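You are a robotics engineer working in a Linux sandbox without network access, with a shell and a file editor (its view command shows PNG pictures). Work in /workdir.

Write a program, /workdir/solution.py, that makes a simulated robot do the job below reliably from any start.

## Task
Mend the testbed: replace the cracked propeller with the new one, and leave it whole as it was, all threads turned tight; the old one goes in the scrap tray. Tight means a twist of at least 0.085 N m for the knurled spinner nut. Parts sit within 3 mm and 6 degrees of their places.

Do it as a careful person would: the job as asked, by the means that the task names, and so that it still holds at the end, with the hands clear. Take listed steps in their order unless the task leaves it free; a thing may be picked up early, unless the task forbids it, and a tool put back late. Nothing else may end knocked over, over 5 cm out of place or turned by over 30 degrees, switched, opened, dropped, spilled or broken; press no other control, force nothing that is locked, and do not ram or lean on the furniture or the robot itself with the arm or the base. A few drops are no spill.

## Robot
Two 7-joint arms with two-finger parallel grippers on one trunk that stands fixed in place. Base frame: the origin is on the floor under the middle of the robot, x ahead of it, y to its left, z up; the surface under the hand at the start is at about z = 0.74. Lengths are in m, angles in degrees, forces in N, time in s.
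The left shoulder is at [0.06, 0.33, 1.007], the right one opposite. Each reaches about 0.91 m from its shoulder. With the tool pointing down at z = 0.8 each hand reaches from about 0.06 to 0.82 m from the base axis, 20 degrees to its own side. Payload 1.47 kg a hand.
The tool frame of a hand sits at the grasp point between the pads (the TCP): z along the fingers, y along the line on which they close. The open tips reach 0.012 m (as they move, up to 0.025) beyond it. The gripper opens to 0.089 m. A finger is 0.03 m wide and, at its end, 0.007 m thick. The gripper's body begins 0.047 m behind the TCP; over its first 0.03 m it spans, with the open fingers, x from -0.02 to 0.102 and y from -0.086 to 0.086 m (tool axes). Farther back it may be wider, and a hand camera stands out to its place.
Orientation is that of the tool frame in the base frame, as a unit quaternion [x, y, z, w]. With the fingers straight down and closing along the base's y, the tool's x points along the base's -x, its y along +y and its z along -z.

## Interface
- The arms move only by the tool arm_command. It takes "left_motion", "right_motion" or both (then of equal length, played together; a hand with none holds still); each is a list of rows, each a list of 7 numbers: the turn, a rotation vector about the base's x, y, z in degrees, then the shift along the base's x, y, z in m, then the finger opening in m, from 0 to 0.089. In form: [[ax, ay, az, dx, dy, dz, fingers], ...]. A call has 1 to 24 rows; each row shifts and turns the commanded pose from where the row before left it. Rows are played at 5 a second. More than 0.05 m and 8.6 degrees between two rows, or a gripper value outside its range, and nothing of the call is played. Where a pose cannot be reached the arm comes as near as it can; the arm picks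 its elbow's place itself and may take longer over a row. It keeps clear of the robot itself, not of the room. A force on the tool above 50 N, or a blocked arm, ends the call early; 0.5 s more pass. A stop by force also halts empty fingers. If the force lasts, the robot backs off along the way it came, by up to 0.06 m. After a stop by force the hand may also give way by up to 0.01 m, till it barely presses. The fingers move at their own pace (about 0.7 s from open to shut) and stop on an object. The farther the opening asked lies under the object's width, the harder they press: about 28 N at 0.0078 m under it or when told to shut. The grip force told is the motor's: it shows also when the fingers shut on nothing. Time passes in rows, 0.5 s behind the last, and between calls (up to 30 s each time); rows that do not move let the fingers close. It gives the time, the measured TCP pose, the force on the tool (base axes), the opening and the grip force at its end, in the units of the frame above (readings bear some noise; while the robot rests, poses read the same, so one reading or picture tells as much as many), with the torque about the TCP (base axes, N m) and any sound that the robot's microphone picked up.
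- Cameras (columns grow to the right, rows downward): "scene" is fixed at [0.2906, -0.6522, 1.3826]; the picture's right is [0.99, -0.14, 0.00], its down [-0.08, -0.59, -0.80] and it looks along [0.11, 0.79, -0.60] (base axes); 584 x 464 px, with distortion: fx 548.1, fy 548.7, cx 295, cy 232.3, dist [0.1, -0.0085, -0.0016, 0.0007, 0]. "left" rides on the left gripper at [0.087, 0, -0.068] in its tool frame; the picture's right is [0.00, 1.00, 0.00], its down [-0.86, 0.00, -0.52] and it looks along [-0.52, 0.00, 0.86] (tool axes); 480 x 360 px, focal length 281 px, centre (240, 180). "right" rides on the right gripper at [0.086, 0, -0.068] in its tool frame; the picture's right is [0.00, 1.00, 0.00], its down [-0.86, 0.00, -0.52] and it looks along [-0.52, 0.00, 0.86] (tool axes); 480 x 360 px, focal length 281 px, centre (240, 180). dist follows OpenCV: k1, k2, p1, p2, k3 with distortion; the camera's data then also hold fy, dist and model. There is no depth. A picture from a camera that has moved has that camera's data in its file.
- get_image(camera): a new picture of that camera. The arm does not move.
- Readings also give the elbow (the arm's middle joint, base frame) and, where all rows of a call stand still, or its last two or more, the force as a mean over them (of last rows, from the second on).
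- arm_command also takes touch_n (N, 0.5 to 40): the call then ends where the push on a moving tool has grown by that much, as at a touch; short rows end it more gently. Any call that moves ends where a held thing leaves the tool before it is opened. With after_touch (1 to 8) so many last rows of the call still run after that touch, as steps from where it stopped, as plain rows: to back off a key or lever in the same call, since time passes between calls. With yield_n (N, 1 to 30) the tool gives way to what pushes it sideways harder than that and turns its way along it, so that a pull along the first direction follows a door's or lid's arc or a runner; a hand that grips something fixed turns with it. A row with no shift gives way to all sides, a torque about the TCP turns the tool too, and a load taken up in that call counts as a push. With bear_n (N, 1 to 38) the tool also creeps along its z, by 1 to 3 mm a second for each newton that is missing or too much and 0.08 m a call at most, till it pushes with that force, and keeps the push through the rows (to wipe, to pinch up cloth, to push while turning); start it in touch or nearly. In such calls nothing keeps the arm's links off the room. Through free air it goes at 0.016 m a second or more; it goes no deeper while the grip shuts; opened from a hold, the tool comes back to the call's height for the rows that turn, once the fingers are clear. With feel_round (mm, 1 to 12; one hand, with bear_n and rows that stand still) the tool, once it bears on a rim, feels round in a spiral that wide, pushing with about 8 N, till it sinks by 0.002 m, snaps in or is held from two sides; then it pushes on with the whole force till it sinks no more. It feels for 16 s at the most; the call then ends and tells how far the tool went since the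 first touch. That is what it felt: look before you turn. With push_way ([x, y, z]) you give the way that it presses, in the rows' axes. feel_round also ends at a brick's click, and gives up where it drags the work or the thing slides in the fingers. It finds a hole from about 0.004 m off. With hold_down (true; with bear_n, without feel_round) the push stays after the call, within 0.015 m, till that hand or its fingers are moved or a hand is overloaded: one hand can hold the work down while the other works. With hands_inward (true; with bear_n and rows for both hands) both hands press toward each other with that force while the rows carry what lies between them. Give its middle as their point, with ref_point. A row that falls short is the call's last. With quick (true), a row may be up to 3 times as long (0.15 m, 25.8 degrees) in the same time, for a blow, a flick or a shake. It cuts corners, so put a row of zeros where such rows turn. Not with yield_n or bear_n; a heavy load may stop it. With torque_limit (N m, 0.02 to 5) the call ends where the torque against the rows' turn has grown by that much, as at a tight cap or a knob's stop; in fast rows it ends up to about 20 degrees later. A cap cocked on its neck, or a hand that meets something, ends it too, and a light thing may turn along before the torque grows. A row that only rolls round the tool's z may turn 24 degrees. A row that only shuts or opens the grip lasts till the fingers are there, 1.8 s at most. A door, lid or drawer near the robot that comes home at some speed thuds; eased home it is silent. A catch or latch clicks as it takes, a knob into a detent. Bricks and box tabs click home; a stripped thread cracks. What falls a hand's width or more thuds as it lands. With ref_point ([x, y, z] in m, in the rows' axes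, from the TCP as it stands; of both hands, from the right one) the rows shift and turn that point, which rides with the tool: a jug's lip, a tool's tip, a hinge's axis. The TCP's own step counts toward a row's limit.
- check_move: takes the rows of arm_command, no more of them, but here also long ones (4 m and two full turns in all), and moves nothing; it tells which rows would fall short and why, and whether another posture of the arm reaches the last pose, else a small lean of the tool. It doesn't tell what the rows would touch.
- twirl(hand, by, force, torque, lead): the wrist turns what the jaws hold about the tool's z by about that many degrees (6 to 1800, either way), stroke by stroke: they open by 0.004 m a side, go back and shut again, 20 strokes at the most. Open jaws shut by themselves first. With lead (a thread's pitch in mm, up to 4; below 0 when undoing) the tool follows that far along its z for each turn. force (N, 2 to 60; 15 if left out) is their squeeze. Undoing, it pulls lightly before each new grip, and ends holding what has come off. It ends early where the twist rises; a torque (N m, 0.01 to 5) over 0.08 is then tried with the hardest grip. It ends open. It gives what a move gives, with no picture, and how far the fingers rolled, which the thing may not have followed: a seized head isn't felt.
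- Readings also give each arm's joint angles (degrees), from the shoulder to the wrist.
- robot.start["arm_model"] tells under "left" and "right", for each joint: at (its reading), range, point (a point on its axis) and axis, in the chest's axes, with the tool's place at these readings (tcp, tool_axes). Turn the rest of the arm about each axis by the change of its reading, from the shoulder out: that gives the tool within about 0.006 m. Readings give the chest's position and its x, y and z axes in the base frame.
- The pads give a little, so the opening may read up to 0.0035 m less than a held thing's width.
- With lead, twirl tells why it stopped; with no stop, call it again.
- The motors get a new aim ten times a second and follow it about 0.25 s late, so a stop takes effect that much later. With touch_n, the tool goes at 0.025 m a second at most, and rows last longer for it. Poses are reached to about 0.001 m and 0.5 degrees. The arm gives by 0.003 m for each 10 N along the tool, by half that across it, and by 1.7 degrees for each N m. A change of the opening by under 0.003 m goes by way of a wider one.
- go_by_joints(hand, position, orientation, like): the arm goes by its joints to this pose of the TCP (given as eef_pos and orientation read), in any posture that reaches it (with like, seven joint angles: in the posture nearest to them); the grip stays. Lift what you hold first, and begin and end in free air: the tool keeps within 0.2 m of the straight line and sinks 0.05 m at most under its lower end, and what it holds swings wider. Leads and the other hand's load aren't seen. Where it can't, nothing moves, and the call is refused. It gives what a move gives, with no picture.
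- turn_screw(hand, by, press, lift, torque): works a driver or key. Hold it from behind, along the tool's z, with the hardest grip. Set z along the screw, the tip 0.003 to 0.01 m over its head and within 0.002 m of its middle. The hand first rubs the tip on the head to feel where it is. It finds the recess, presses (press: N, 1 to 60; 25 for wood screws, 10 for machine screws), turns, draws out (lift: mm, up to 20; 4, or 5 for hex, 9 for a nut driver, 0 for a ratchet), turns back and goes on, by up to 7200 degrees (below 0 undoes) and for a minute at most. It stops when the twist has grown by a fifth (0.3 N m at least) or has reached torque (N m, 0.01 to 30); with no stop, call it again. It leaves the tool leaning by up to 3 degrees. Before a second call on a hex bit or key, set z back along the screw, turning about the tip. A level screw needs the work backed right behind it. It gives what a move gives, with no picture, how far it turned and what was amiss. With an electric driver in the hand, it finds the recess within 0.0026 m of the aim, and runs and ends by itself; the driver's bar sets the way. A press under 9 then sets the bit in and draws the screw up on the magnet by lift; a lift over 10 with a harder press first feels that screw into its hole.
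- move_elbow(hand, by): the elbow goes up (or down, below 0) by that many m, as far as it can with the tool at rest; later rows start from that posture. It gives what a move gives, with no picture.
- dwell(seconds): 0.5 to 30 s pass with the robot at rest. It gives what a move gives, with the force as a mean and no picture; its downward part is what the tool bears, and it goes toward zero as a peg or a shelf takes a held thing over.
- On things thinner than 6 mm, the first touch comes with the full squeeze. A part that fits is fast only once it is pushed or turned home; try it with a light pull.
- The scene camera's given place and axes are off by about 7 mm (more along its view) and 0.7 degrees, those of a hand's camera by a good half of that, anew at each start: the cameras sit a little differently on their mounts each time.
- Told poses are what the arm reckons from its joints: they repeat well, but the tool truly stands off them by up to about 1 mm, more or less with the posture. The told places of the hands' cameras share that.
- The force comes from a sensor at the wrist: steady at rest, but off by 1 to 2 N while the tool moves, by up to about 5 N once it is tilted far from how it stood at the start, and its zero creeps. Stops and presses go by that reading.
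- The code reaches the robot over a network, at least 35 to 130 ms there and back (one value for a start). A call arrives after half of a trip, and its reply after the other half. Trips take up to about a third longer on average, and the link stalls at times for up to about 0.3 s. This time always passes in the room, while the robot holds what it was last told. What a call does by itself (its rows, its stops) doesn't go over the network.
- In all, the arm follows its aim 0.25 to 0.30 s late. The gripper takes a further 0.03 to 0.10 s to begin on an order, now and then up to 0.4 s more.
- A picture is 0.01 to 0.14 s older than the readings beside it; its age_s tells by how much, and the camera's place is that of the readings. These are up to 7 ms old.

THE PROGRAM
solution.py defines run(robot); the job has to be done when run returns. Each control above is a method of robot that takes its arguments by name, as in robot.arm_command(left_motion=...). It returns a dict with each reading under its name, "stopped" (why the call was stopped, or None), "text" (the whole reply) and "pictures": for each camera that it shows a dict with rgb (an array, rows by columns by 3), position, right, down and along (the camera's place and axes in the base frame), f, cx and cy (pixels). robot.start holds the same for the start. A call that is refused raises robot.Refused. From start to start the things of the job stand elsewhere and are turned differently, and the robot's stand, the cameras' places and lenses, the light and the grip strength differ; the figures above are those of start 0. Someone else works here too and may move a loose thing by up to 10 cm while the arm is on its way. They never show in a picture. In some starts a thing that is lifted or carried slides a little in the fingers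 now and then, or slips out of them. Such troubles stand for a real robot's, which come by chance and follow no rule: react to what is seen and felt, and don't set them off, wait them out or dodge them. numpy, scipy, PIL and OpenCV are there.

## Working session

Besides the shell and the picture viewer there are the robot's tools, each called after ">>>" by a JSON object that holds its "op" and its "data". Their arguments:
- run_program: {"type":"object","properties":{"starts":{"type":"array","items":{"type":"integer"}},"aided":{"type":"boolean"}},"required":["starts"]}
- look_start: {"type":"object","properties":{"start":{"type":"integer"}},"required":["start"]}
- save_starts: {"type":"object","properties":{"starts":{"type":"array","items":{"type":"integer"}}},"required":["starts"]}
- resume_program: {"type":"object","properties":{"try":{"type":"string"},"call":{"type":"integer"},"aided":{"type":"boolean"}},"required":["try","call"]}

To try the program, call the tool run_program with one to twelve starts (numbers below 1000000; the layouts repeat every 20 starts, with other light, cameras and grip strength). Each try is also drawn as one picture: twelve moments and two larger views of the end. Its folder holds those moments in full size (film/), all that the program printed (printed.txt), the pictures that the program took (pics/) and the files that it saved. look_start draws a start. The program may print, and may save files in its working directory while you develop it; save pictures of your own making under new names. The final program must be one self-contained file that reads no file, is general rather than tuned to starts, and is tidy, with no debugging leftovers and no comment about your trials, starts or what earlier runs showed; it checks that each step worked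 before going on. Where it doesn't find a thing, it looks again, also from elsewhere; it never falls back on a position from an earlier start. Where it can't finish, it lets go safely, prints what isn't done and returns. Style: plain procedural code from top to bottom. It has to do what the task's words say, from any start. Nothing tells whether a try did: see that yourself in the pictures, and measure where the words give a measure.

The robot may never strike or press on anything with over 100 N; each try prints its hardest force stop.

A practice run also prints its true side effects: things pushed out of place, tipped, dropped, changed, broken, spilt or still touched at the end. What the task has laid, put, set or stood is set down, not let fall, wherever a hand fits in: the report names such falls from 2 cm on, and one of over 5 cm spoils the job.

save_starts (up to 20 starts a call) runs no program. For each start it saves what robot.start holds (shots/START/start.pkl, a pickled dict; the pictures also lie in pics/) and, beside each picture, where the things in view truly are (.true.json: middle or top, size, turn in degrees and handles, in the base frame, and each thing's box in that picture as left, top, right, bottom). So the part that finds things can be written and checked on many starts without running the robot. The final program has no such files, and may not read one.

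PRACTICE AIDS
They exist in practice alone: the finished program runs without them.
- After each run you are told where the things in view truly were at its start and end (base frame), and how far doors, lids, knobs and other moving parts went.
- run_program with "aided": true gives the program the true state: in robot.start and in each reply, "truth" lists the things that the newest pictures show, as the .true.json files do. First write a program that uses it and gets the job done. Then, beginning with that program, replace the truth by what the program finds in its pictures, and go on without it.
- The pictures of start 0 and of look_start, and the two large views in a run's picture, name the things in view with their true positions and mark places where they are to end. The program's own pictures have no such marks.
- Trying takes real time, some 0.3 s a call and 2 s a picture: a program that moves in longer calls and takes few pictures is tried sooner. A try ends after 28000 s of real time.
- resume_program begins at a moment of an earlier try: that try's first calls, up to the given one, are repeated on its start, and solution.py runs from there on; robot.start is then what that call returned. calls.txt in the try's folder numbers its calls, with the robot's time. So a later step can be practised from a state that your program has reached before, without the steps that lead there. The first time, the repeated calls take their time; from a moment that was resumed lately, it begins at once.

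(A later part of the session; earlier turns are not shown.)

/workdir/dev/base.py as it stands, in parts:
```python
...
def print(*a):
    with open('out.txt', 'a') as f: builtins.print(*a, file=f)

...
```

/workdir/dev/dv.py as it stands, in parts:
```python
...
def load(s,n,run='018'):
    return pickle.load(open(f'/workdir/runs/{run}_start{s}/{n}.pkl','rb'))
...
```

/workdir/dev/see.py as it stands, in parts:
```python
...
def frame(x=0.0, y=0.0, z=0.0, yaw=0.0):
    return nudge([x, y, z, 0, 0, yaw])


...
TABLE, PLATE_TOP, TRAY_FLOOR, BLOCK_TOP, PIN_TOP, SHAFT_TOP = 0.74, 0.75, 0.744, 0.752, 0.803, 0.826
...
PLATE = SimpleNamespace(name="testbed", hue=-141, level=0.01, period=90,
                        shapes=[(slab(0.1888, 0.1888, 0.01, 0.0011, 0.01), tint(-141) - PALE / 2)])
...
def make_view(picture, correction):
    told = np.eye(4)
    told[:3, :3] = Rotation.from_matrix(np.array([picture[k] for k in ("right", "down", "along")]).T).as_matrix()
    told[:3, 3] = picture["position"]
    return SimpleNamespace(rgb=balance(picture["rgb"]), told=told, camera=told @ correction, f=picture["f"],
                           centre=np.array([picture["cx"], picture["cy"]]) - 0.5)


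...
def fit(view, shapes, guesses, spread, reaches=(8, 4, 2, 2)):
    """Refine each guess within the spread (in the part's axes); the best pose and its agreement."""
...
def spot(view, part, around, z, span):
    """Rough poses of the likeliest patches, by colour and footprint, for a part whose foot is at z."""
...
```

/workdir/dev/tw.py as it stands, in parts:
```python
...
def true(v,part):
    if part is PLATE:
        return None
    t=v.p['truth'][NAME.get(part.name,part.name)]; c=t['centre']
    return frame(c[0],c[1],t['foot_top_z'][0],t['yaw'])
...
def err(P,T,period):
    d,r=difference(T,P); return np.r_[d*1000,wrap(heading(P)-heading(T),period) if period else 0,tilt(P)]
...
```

View /workdir/start0/pics/000_scene.png

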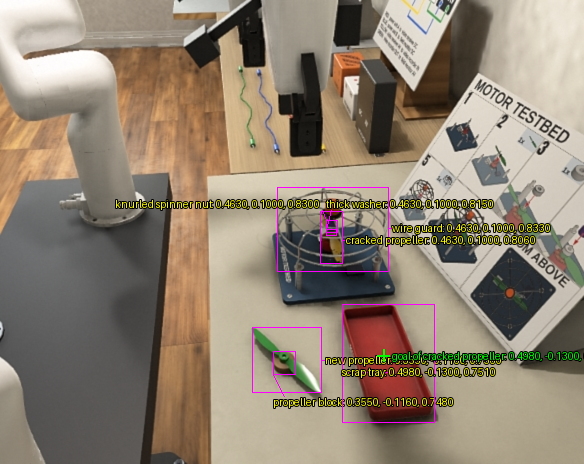

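```bash
cd /workdir; ls runs/018_start7 | head -80; cat runs/018_start7/out.txt | cut -c1-260; cat dev/dv.py dev/mont.py; nproc
```

```text
calls.txt
film
film.png
guard2_above.pkl
guard2_above.png
guard2_held.pkl
guard2_held.png
guard2_near.pkl
guard2_near.png
guard2_open.pkl
guard2_open.png
guard_above.pkl
guard_above.png
guard_held.pkl
guard_held.png
guard_near.pkl
guard_near.png
guard_on.pkl
guard_on.png
guard_open.pkl
guard_open.png
guard_over.pkl
guard_over.png
guard_up.pkl
guard_up.png
l_fing30.pkl
l_fing30.png
l_fing89.pkl
l_fing89.png
l_survey.pkl
l_survey.png
log.pkl
new_above.pkl
new_above.png
new_held.pkl
new_held.png
new_near.pkl
new_near.png
new_on.pkl
new_on.png
new_open.pkl
new_open.png
new_over.pkl
new_over.png
new_up.pkl
new_up.png
nut2_above.pkl
nut2_above.png
nut2_held.pkl
nut2_held.png
nut2_near.pkl
nut2_near.png
nut2_open.pkl
nut2_open.png
nut_above.pkl
nut_above.png
nut_held.pkl
nut_held.png
nut_near.pkl
nut_near.png
nut_on.pkl
nut_on.png
nut_open.pkl
nut_open.png
nut_over.pkl
nut_over.png
nut_up.pkl
nut_up.png
old_above.pkl
old_above.png
old_held.pkl
old_held.png
old_laid.pkl
old_laid.png
old_near.pkl
old_near.png
old_open.pkl
old_open.png
old_over.pkl
old_over.png
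guard held 13.6 [ 0.2 -0.2 47.3] yaw -90.0 tilt 0 w 0.0241 22.3
up 16.0 [-0.5  0.3 47.2] yaw -90.0 tilt 0 w 0.0241 21.9
down 22.7 [ 0.3  0.3 47.2] yaw -90.0 tilt 0 w 0.0241 22.3
nut held 29.5 [-0.3  0.3 16.9] yaw -89.9 tilt 0 w 0.018 19.6
tw t 101.7 [0.4132, 0.0001, 0.8491] F [0.1, -0.3, 0.0] T [0.03, 0.02, 0.0] w 0.0279 0.1 ['fingers rolled: -1071.0', 'strokes: 7']
tw t 171.4 [0.4131, -0.0009, 0.8515] F [-0.1, -0.3, 0.0] T [0.04, -0.02, 0.0] w 0.0258 0.0 ['fingers rolled: -890.0', 'strokes: 6']
tw t 200.8 [0.413, -0.0003, 0.8579] F [-0.1, -0.1, -0.2] T [0.01, -0.01, -0.01] w 0.0167 21.8 ['fingers rolled: -360.0', 'strokes: 3', 'stopped: it has come off its thread and is still held']
up 209.2 [ 0.6  1.  17.3] yaw -67.1 tilt 1 w 0.0167 21.7
down 214.2 [ 0.6 -0.1 17.4] yaw -68.1 tilt 1 w 0.0167 22.2
washer held 221.2 [-0.7 -0.4 22.5] yaw 89.9 tilt 0 w 0.018 19.2
up 223.2 [-1.2  0.1 21.7] yaw 89.9 tilt 0 w 0.018 20.0
down 228.1 [-0.6 -0.  22.3] yaw 89.9 tilt 0 w 0.018 18.8
old held 244.3 [ 0.3 -0.2 21.1] yaw 0.0 tilt 0 w 0.0143 22.2
up 246.9 [ 0.6 -0.  21.7] yaw 0.0 tilt 0 w 0.0143 21.9
down 252.5 [ 0.3 -0.5 21.1] yaw -0.2 tilt 0 w 0.0143 21.2
new held 260.0 [ 0.4 -0.5 21.5] yaw -0.1 tilt 0 w 0.0143 21.8
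up 263.1 [ 0.6 -0.6 22.1] yaw -0.1 tilt 0 w 0.0143 22.1
over 267.5 [ 0.3  0.1 22.3] yaw 0.0 tilt 1 w 0.0143 22.3
seated 274.0 [ 0.2 -0.6 21.4] yaw 0.0 tilt 1 w 0.0143 21.8
washer2 held 285.3 [-0.7 -0.4 22.5] yaw 89.8 tilt 0 w 0.018 19.2
over 287.6 [-0.8  0.6 22.6] yaw 89.9 tilt 0 w 0.018 19.7
  feel t 298.1 [0.4114, -0.0002, 0.8372] F [0.6, -0.4, 0.8] T [0.01, 0.03, 0.0] w 0.018 19.3 ['the left tool went since the first touch: [-0.0012, 0.0002, -0.0001]', 'stopped in row 2 (left hand): it sank and bears again, or is held from two sides; the command
nut2 held 304.9 [ 0.3 -0.3 16.3] yaw -67.1 tilt 0 w 0.0167 17.2
over 307.7 [ 0.4  0.  12.9] yaw -67.9 tilt 0 w 0.0167 17.2
nut touch t 311.0 [0.4134, -0.0001, 0.8479] F [-0.1, -0.4, 0.1] T [0.03, 0.03, 0.0] w 0.0167 16.8 ['stopped in row 9 (left hand): touch']
  feel t 317.6 [0.4131, -0.0001, 0.8478] F [0.4, -0.8, 0.4] T [0.06, -0.01, -0.02] w 0.0167 16.8 ['the left tool went since the first touch: [-0.0003, 0.0, -0.0001]', 'stopped in row 2 (left hand): it sank and bears again, or is held from two sides; the comman
tw t 385.1 [0.4134, 0.0002, 0.8453] F [-0.3, -0.2, 0.1] T [0.04, -0.03, -0.01] w 0.0258 0.1 ['fingers rolled: 1090.0', 'strokes: 7']
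tw t 460.9 [0.4131, 0.0003, 0.8436] F [-0.3, -0.4, 0.0] T [0.07, -0.02, 0.0] w 0.0258 0.1 ['fingers rolled: 1018.0', 'strokes: 8', 'stopped: the twist at the wrist rose to the torque asked for']
guard2 held 469.8 [-0.3  0.1 47.9] yaw -89.8 tilt 0 w 0.0241 21.7
over 474.3 [ 0.4  0.4 48.2] yaw -89.9 tilt 0 w 0.0241 21.9
  feel t 495.5 [0.4114, 0.0002, 0.8803] F [3.8, -2.0, 2.9] T [0.11, -0.03, -0.04] w 0.0241 22.2 ['the left tool went since the first touch: [-0.0014, 0.0007, -0.0006]']
import pickle, numpy as np, cv2, glob
from scipy.spatial.transform import Rotation as Rot
from scipy.ndimage import map_coordinates, gaussian_filter1d
from scipy.optimize import least_squares
STARTS=[1,3,7,8,12,18]
def load(s,n,run='018'):
    return pickle.load(open(f'/workdir/runs/{run}_start{s}/{n}.pkl','rb'))
def cam(p,m=np.zeros(6)):
    A=np.column_stack([p['right'],p['down'],p['along']]).astype(float)
    o=np.array(p['position'])+A@m[:3]
    A=A@Rot.from_rotvec(m[3:6]).as_matrix()
    return o,A
def proj(p,m,X):
    o,A=cam(p,m); q=(X-o)@A
    f=p['f']*(1+(m[6] if len(m)>6 else 0))
    return q[:,:2]/q[:,2:]*f+[p['cx']-.5,p['cy']-.5]
def back(p,m,px,z):
    o,A=cam(p,m); px=np.atleast_2d(px)
    d=np.c_[(px-[p['cx']-.5,p['cy']-.5])/p['f'],np.ones(len(px))]@A.T
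    return o+d*((z-o[2])/d[:,2:])
def rbox(a,b,r,zs):
    t=np.radians(np.arange(0,91,15))
    P=[]
    for k,(sx,sy) in enumerate([(1,1),(-1,1),(-1,-1),(1,-1)]):
        P+= [(sx*(a-r+r*np.cos(u)),sy*(b-r+r*np.sin(u)),z) for u in t for z in zs]
    return np.array(P)
def hull(px,spacing=4):
    idx=cv2.convexHull(px.astype(np.float32),returnPoints=False,clockwise=False)[:,0]
    nxt=np.roll(idx,-1)
    seg=px[nxt]-px[idx]; L=np.linalg.norm(seg,axis=1); cum=np.r_[0,np.cumsum(L)]
    s=np.arange(0,cum[-1],spacing); k=np.searchsorted(cum,s,side='right')-1
    u=((s-cum[k])/L[k])[:,None]
    n=np.c_[seg[k,1],-seg[k,0]]/L[k,None]
    return idx[k],nxt[k],u,n
def edges(score,px,n,reach):
    t=np.arange(-reach-2,reach+2.01,.5)
    q=px[:,None]+t[None,:,None]*n[:,None]
    prof=map_coordinates(score,[q[...,1],q[...,0]],order=1,cval=np.nan)
    g=-gaussian_filter1d(prof,2,axis=1,order=1,mode='nearest')*2
    g=np.nan_to_num(g)
    k=g[:,4:-4].argmax(1)+4; i=np.arange(len(px))
    a,b,c=g[i,k-1],g[i,k],g[i,k+1]
    d=np.clip(.5*(a-c)/np.minimum(a-2*b+c,-1e-9),-.5,.5)
    return t[k]+.5*d,b
def show(p,pts,out=None,sc=2,box=None,gain=1.):
    im=cv2.resize(np.clip(p['rgb'][...,::-1]*gain,0,255).astype(np.uint8),None,fx=sc,fy=sc,interpolation=cv2.INTER_CUBIC)
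    for P,c in pts:
        for x,y in P:
            if abs(x)<2000 and abs(y)<2000: cv2.circle(im,(int(round(((x+.5)*sc-.5)*16)),int(round(((y+.5)*sc-.5)*16))),12,c,-1,cv2.LINE_AA,4)
    if box: im=im[box[1]*sc:box[3]*sc,box[0]*sc:box[2]*sc]
    im=np.ascontiguousarray(im[::-1,::-1])
    if out: cv2.imwrite(out,im)
    return im
def grid(ims,cols,out):
    ims=list(ims)
    while len(ims)%cols: ims.append(np.zeros_like(ims[0]))
    cv2.imwrite(out,np.vstack([np.hstack(ims[k:k+cols]) for k in range(0,len(ims),cols)]))
def balance(rgb):
    x=rgb[::3,::3].reshape(-1,3).astype(float)+1
    c=np.log(x[:,[0,2]]/x[:,1:2])
    H,a,b=np.histogram2d(c[:,0],c[:,1],50,[[-.4,.6],[-.7,.3]],weights=x.min(1)**2)
    i,j=np.unravel_index(cv2.GaussianBlur(H,(0,0),1).argmax(),H.shape)
    k=np.hypot(c[:,0]-a[i]-.01,c[:,1]-b[j]-.01)<.05
    return (rgb/np.percentile(x[k],75,axis=0)).astype(np.float32)
def cen(p,n): return np.array(p['truth'][n]['centre'])
np.set_printoptions(suppress=True,linewidth=200)
def tool(p,h):
    A=np.column_stack([p['right'],p['down'],p['along']]).astype(float)
    return np.array(p[h+'_eef_pos']),Rot.from_quat(p[h+'_orientation'])
import sys, cv2, numpy as np
# usage: mont.py out cols scale rot files...
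out, cols, sc, rot = sys.argv[1], int(sys.argv[2]), float(sys.argv[3]), int(sys.argv[4])
ims=[]
for f in sys.argv[5:]:
    i=cv2.imread(f)
    if rot: i=i[::-1,::-1]
    i=cv2.resize(i,None,fx=sc,fy=sc,interpolation=cv2.INTER_CUBIC)
    if ims and i.shape!=ims[0].shape: i=cv2.resize(i,ims[0].shape[1::-1])
    cv2.putText(i,f.split('/')[-1],(4,14),0,0.45,(0,255,255),1)
    ims.append(i)
while len(ims)%cols: ims.append(np.zeros_like(ims[0]))
cv2.imwrite(out,np.vstack([np.hstack(ims[k:k+cols]) for k in range(0,len(ims),cols)]))
2
```

```bash
cd /workdir; R=runs/018_start7; python3 dev/mont.py /tmp/m1.png 4 1 1 $R/l_survey.png $R/guard_above.png $R/guard_over.png $R/nut_near.png $R/nut_over.png $R/washer_over.png $R/washer2_near.png $R/nut2_near.png $R/r_survey.png $R/r_tray.png $R/old_over.png $R/new_over.png; ls start0/pics; python3 - <<'E'
import json,glob
for s in range(20):
    T={}
    for f in glob.glob(f'/workdir/shots/{s}/pics/*.true.json'):
        j=json.load(open(f))
        for t in (j if isinstance(j,list) else j.get('things',j.get('truth',[]))): T[t['name']]=t
    print(s,{k[:9]:(t.get('centre'),t.get('yaw')) for k,t in T.items() if k in('wire guard','new propeller','scrap tray')})
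print(T.keys())
E
```

```text
000_left.json
000_left.png
000_right.json
000_right.png
000_scene.json
000_scene.png
0 {'new prope': ([0.355, -0.116, 0.756], -57.0), 'wire guar': ([0.463, 0.1, 0.833], -90.0), 'scrap tra': ([0.498, -0.13, 0.751], -90.0)}
1 {'new prope': ([0.262, 0.008, 0.756], -65.0), 'wire guar': ([0.413, 0.15, 0.833], -90.0), 'scrap tra': ([0.452, -0.017, 0.751], 163.0)}
2 {'new prope': ([0.396, -0.163, 0.756], -106.0), 'wire guar': ([0.463, 0.05, 0.833], -90.0), 'scrap tra': ([0.498, -0.18, 0.751], -90.0)}
3 {'new prope': ([0.327, -0.001, 0.756], -102.0), 'wire guar': ([0.413, 0.2, 0.833], -90.0), 'scrap tra': ([0.448, -0.03, 0.751], -90.0)}
4 {'new prope': ([0.28, -0.133, 0.756], -87.0), 'wire guar': ([0.413, 0.05, 0.833], -90.0), 'scrap tra': ([0.446, -0.097, 0.751], 4.0)}
5 {'new prope': ([0.396, -0.169, 0.756], -123.0), 'wire guar': ([0.513, 0.05, 0.833], -90.0), 'scrap tra': ([0.548, -0.18, 0.751], -90.0)}
6 {'new prope': ([0.377, -0.058, 0.756], -110.0), 'wire guar': ([0.513, 0.15, 0.833], -90.0), 'scrap tra': ([0.548, -0.08, 0.751], -90.0)}
7 {'new prope': ([0.257, -0.208, 0.756], -98.0), 'wire guar': ([0.413, 0.0, 0.833], -90.0), 'scrap tra': ([0.404, -0.219, 0.751], -99.0)}
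8 {'new prope': ([0.356, -0.112, 0.756], -74.0), 'wire guar': ([0.413, 0.1, 0.833], -90.0), 'scrap tra': ([0.448, -0.13, 0.751], -90.0)}
9 {'new prope': ([0.436, -0.151, 0.756], -110.0), 'wire guar': ([0.513, 0.1, 0.833], -90.0), 'scrap tra': ([0.548, -0.13, 0.751], -90.0)}
10 {'new prope': ([0.312, -0.153, 0.756], -102.0), 'wire guar': ([0.413, 0.1, 0.833], -90.0), 'scrap tra': ([0.425, -0.119, 0.751], -80.0)}
11 {'new prope': ([0.409, -0.209, 0.756], -79.0), 'wire guar': ([0.513, 0.05, 0.833], -90.0), 'scrap tra': ([0.548, -0.18, 0.751], -90.0)}
12 {'new prope': ([0.36, -0.041, 0.756], -82.0), 'wire guar': ([0.513, 0.05, 0.833], -90.0), 'scrap tra': ([0.548, -0.18, 0.751], -90.0)}
13 {'new prope': ([0.266, -0.04, 0.756], -118.0), 'wire guar': ([0.413, 0.15, 0.833], -90.0), 'scrap tra': ([0.448, -0.08, 0.751], -90.0)}
14 {'new prope': ([0.244, -0.087, 0.756], -97.0), 'wire guar': ([0.413, 0.1, 0.833], -90.0), 'scrap tra': ([0.448, -0.13, 0.751], -90.0)}
15 {'new prope': ([0.394, -0.09, 0.756], -73.0), 'wire guar': ([0.463, 0.15, 0.833], -90.0), 'scrap tra': ([0.498, -0.08, 0.751], -90.0)}
16 {'new prope': ([0.334, -0.216, 0.756], -84.0), 'wire guar': ([0.413, 0.0, 0.833], -90.0), 'scrap tra': ([0.448, -0.23, 0.751], -90.0)}
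17 {'new prope': ([0.346, 0.055, 0.756], -103.0), 'wire guar': ([0.513, 0.15, 0.833], -90.0), 'scrap tra': ([0.548, -0.08, 0.751], -90.0)}
18 {'new prope': ([0.454, -0.136, 0.756], -121.0), 'wire guar': ([0.563, 0.1, 0.833], -90.0), 'scrap tra': ([0.598, -0.13, 0.751], -90.0)}
19 {'new prope': ([0.344, -0.111, 0.756], -107.0), 'wire guar': ([0.463, 0.1, 0.833], -90.0), 'scrap tra': ([0.466, -0.133, 0.751], 110.0)}
dict_keys(['new propeller', 'thick washer', 'wire guard', 'knurled spinner nut', 'cracked propeller', 'scrap', 'propeller block', 'scrap tray', 'motor carton'])
```

View /tmp/m1.png

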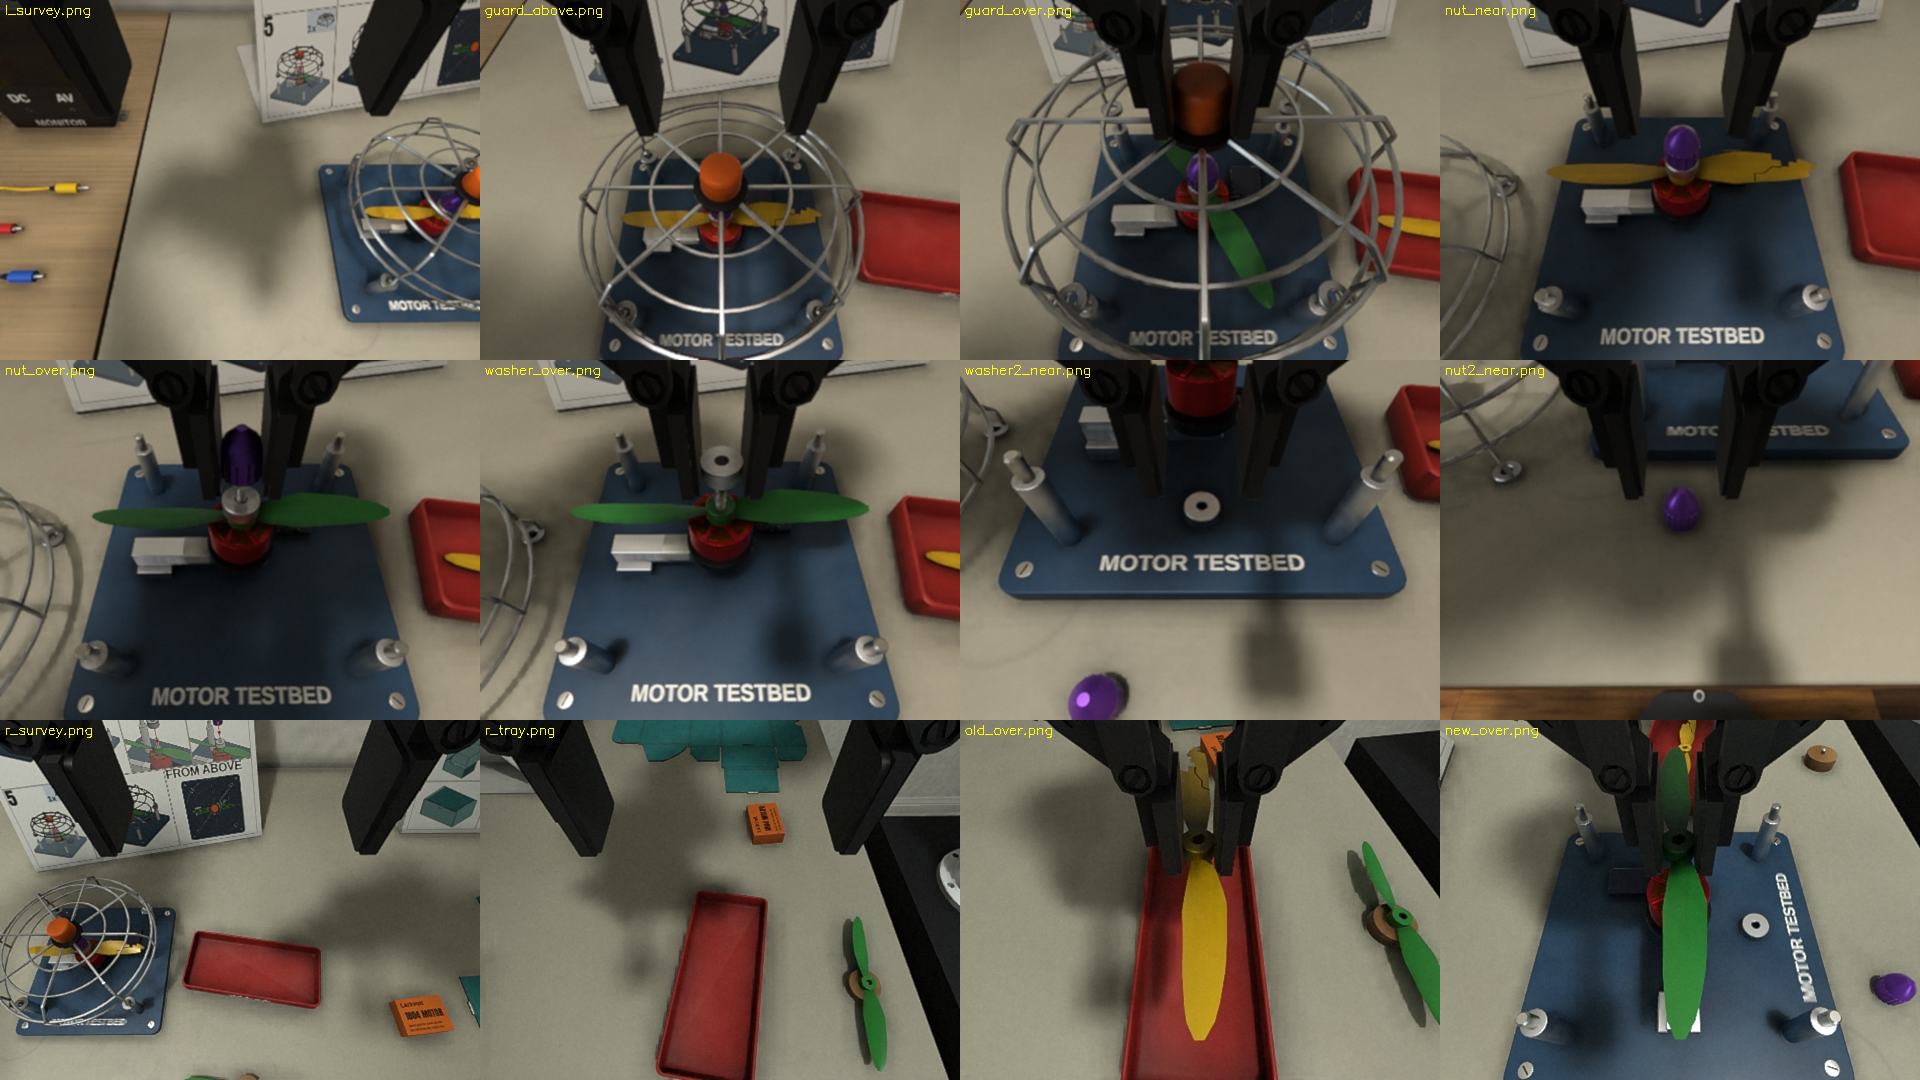

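```bash
cd /workdir; grep -h MOVED runs/01[678]*/out.txt; grep -l MOVED runs/01[678]*/out.txt; head -c 1500 runs/018_start7/printed.txt; echo; head -5 runs/018_start7/calls.txt | cut -c1-300; ls runs/018_start7/pics | head -5
cd dev; cat > t_first.py <<'E'
from tw import *
import json
for s in range(20):
    st=pickle.load(open(f'/workdir/shots/{s}/start.pkl','rb')); out=[]
    T={}
    for f in glob.glob(f'/workdir/shots/{s}/pics/*.true.json'):
        j=json.load(open(f))
        for t in (j if isinstance(j,list) else j.get('things',j.get('truth',[]))): T[t['name']]=t
    c=frame(*T['wire guard']['centre'][:2],TABLE)
    for cam in ('left','right','scene'):
        t=time.time()
        v=make_view(st['pictures'][cam],np.eye(4))
        g=spot(v,PLATE,frame(.45,0),TABLE,.35)
        if not g: out.append('--'); continue
        P,q=fit(v,PLATE.shapes,g,[.01,.01,0.01,0,0,5],(12,8,4,2))
        out.append('%s n%d %s %.2f'%(cam,len(g),np.round(err(P,c,90)[:4]),q))
    print(s,' | '.join(out),round(time.time()-t,1))
E
python3 t_first.py
```

```text
MOVED late knurled spinner nut [0.378 0.09  0.751] [0.351 0.149 0.751]
runs/018_start12/out.txt

1 1.0 s arm_command
2 1.0 s get_image
3 2.6 s arm_command
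4 4.2 s arm_command
5 4.4 s get_image
000_left.json
000_left.png
000_right.json
000_right.png
000_scene.json
0 left n1 [-0. -3. 10. -0.] 0.76 | right n4 [-1.  1.  6.  0.] 0.86 | scene n1 [ -5. -15.   5.  -0.] 0.89 0.2
1 left n4 [11.  2. -9.  0.] 0.84 | right n4 [-5.  0. -1. -0.] 0.41 | scene n1 [  7. -14.  10.  -1.] 0.77 0.3
2 left n4 [4. 2. 8. 0.] 0.74 | right n4 [ 3. -4. -8. -0.] 0.77 | -- 0.2
3 left n4 [ 3. -0.  5. -0.] 0.85 | right n4 [ 11.  13. -37.  -0.] 0.45 | scene n1 [-2.  3. -1. -0.] 0.87 0.2
4 left n4 [ 0.  2.  1. -0.] 0.78 | right n4 [-4.  1.  5. -0.] 0.74 | scene n3 [-6.  5. -8.  0.] 0.54 0.3
5 left n3 [-5. -0.  9. -0.] 0.84 | right n4 [ 3. -2. -2. -0.] 0.69 | -- 0.2
6 left n1 [ 2.  0.  1. -0.] 0.87 | right n4 [4. 1. 0. 0.] 0.88 | scene n2 [ 4.  3.  8. -0.] 0.83 0.3
7 left n2 [ 1. -0.  5.  0.] 0.75 | right n4 [-7. -0. -5.  0.] 0.85 | scene n2 [-12.  -2.   1.   0.] 0.76 0.3
8 left n4 [-4.  5. -3.  0.] 0.52 | right n4 [ 3.  2. -5.  0.] 0.39 | scene n4 [  7. -14. -21.   0.] 0.72 0.3
9 left n4 [ 0. -3. -5. -0.] 0.79 | right n4 [ 2. -1. -5.  0.] 0.78 | scene n2 [-10.  -6.   2.   0.] 0.78 0.3
10 left n4 [ 2.  1. -2.  0.] 0.86 | right n2 [-2.  1. -1.  0.] 0.82 | scene n2 [-0. -5. -4.  1.] 0.82 0.3
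11 left n4 [ 4. -2. -2. -0.] 0.83 | right n4 [-1.  2. -3.  0.] 0.81 | scene n2 [-8. -2.  1. -1.] 0.75 0.3
12 left n2 [-1.  1.  7.  0.] 0.81 | right n4 [ 2. -2.  2. -0.] 0.87 | scene n1 [ 3. -8.  8.  0.] 0.80 0.3
13 left n4 [ 5.  5. -1. -0.] 0.45 | right n4 [-3. -0.  3. -1.] 0.85 | scene n4 [ -0.   5. -17.   0.] 0.87 0.3
14 left n4 [ 1.  4. -0.  0.] 0.48 | right n4 [-9. -3. -2.  0.] 0.82 | scene n4 [-4. -4. 24. -0.] 0.80 0.3
15 left n2 [-6.  2. -1.  0.] 0.78 | right n2 [-5.  2.  7.  0.] 0.76 | scene n2 [-2.  7.  2.  1.] 0.67 0.3
16 left n4 [-2. -1. -4.  0.] 0.72 | right n4 [-4. -2.  4.  0.] 0.64 | -- 0.2
17 left n2 [-4. -3. -3.  0.] 0.81 | right n4 [ 5. -4.  3. -0.] 0.86 | scene n1 [ 3. -2. 12.  1.] 0.69 0.2
18 left n2 [2. 4. 7. 0.] 0.73 | right n4 [ 5. -4. -6.  0.] 0.86 | scene n1 [-2. 17. 10.  1.] 0.85 0.3
19 left n4 [-4.  0. -2. -0.] 0.76 | right n4 [ 4. -3. -5.  0.] 0.79 | scene n4 [ -5. -13.   8.   0.] 0.82 0.3
```

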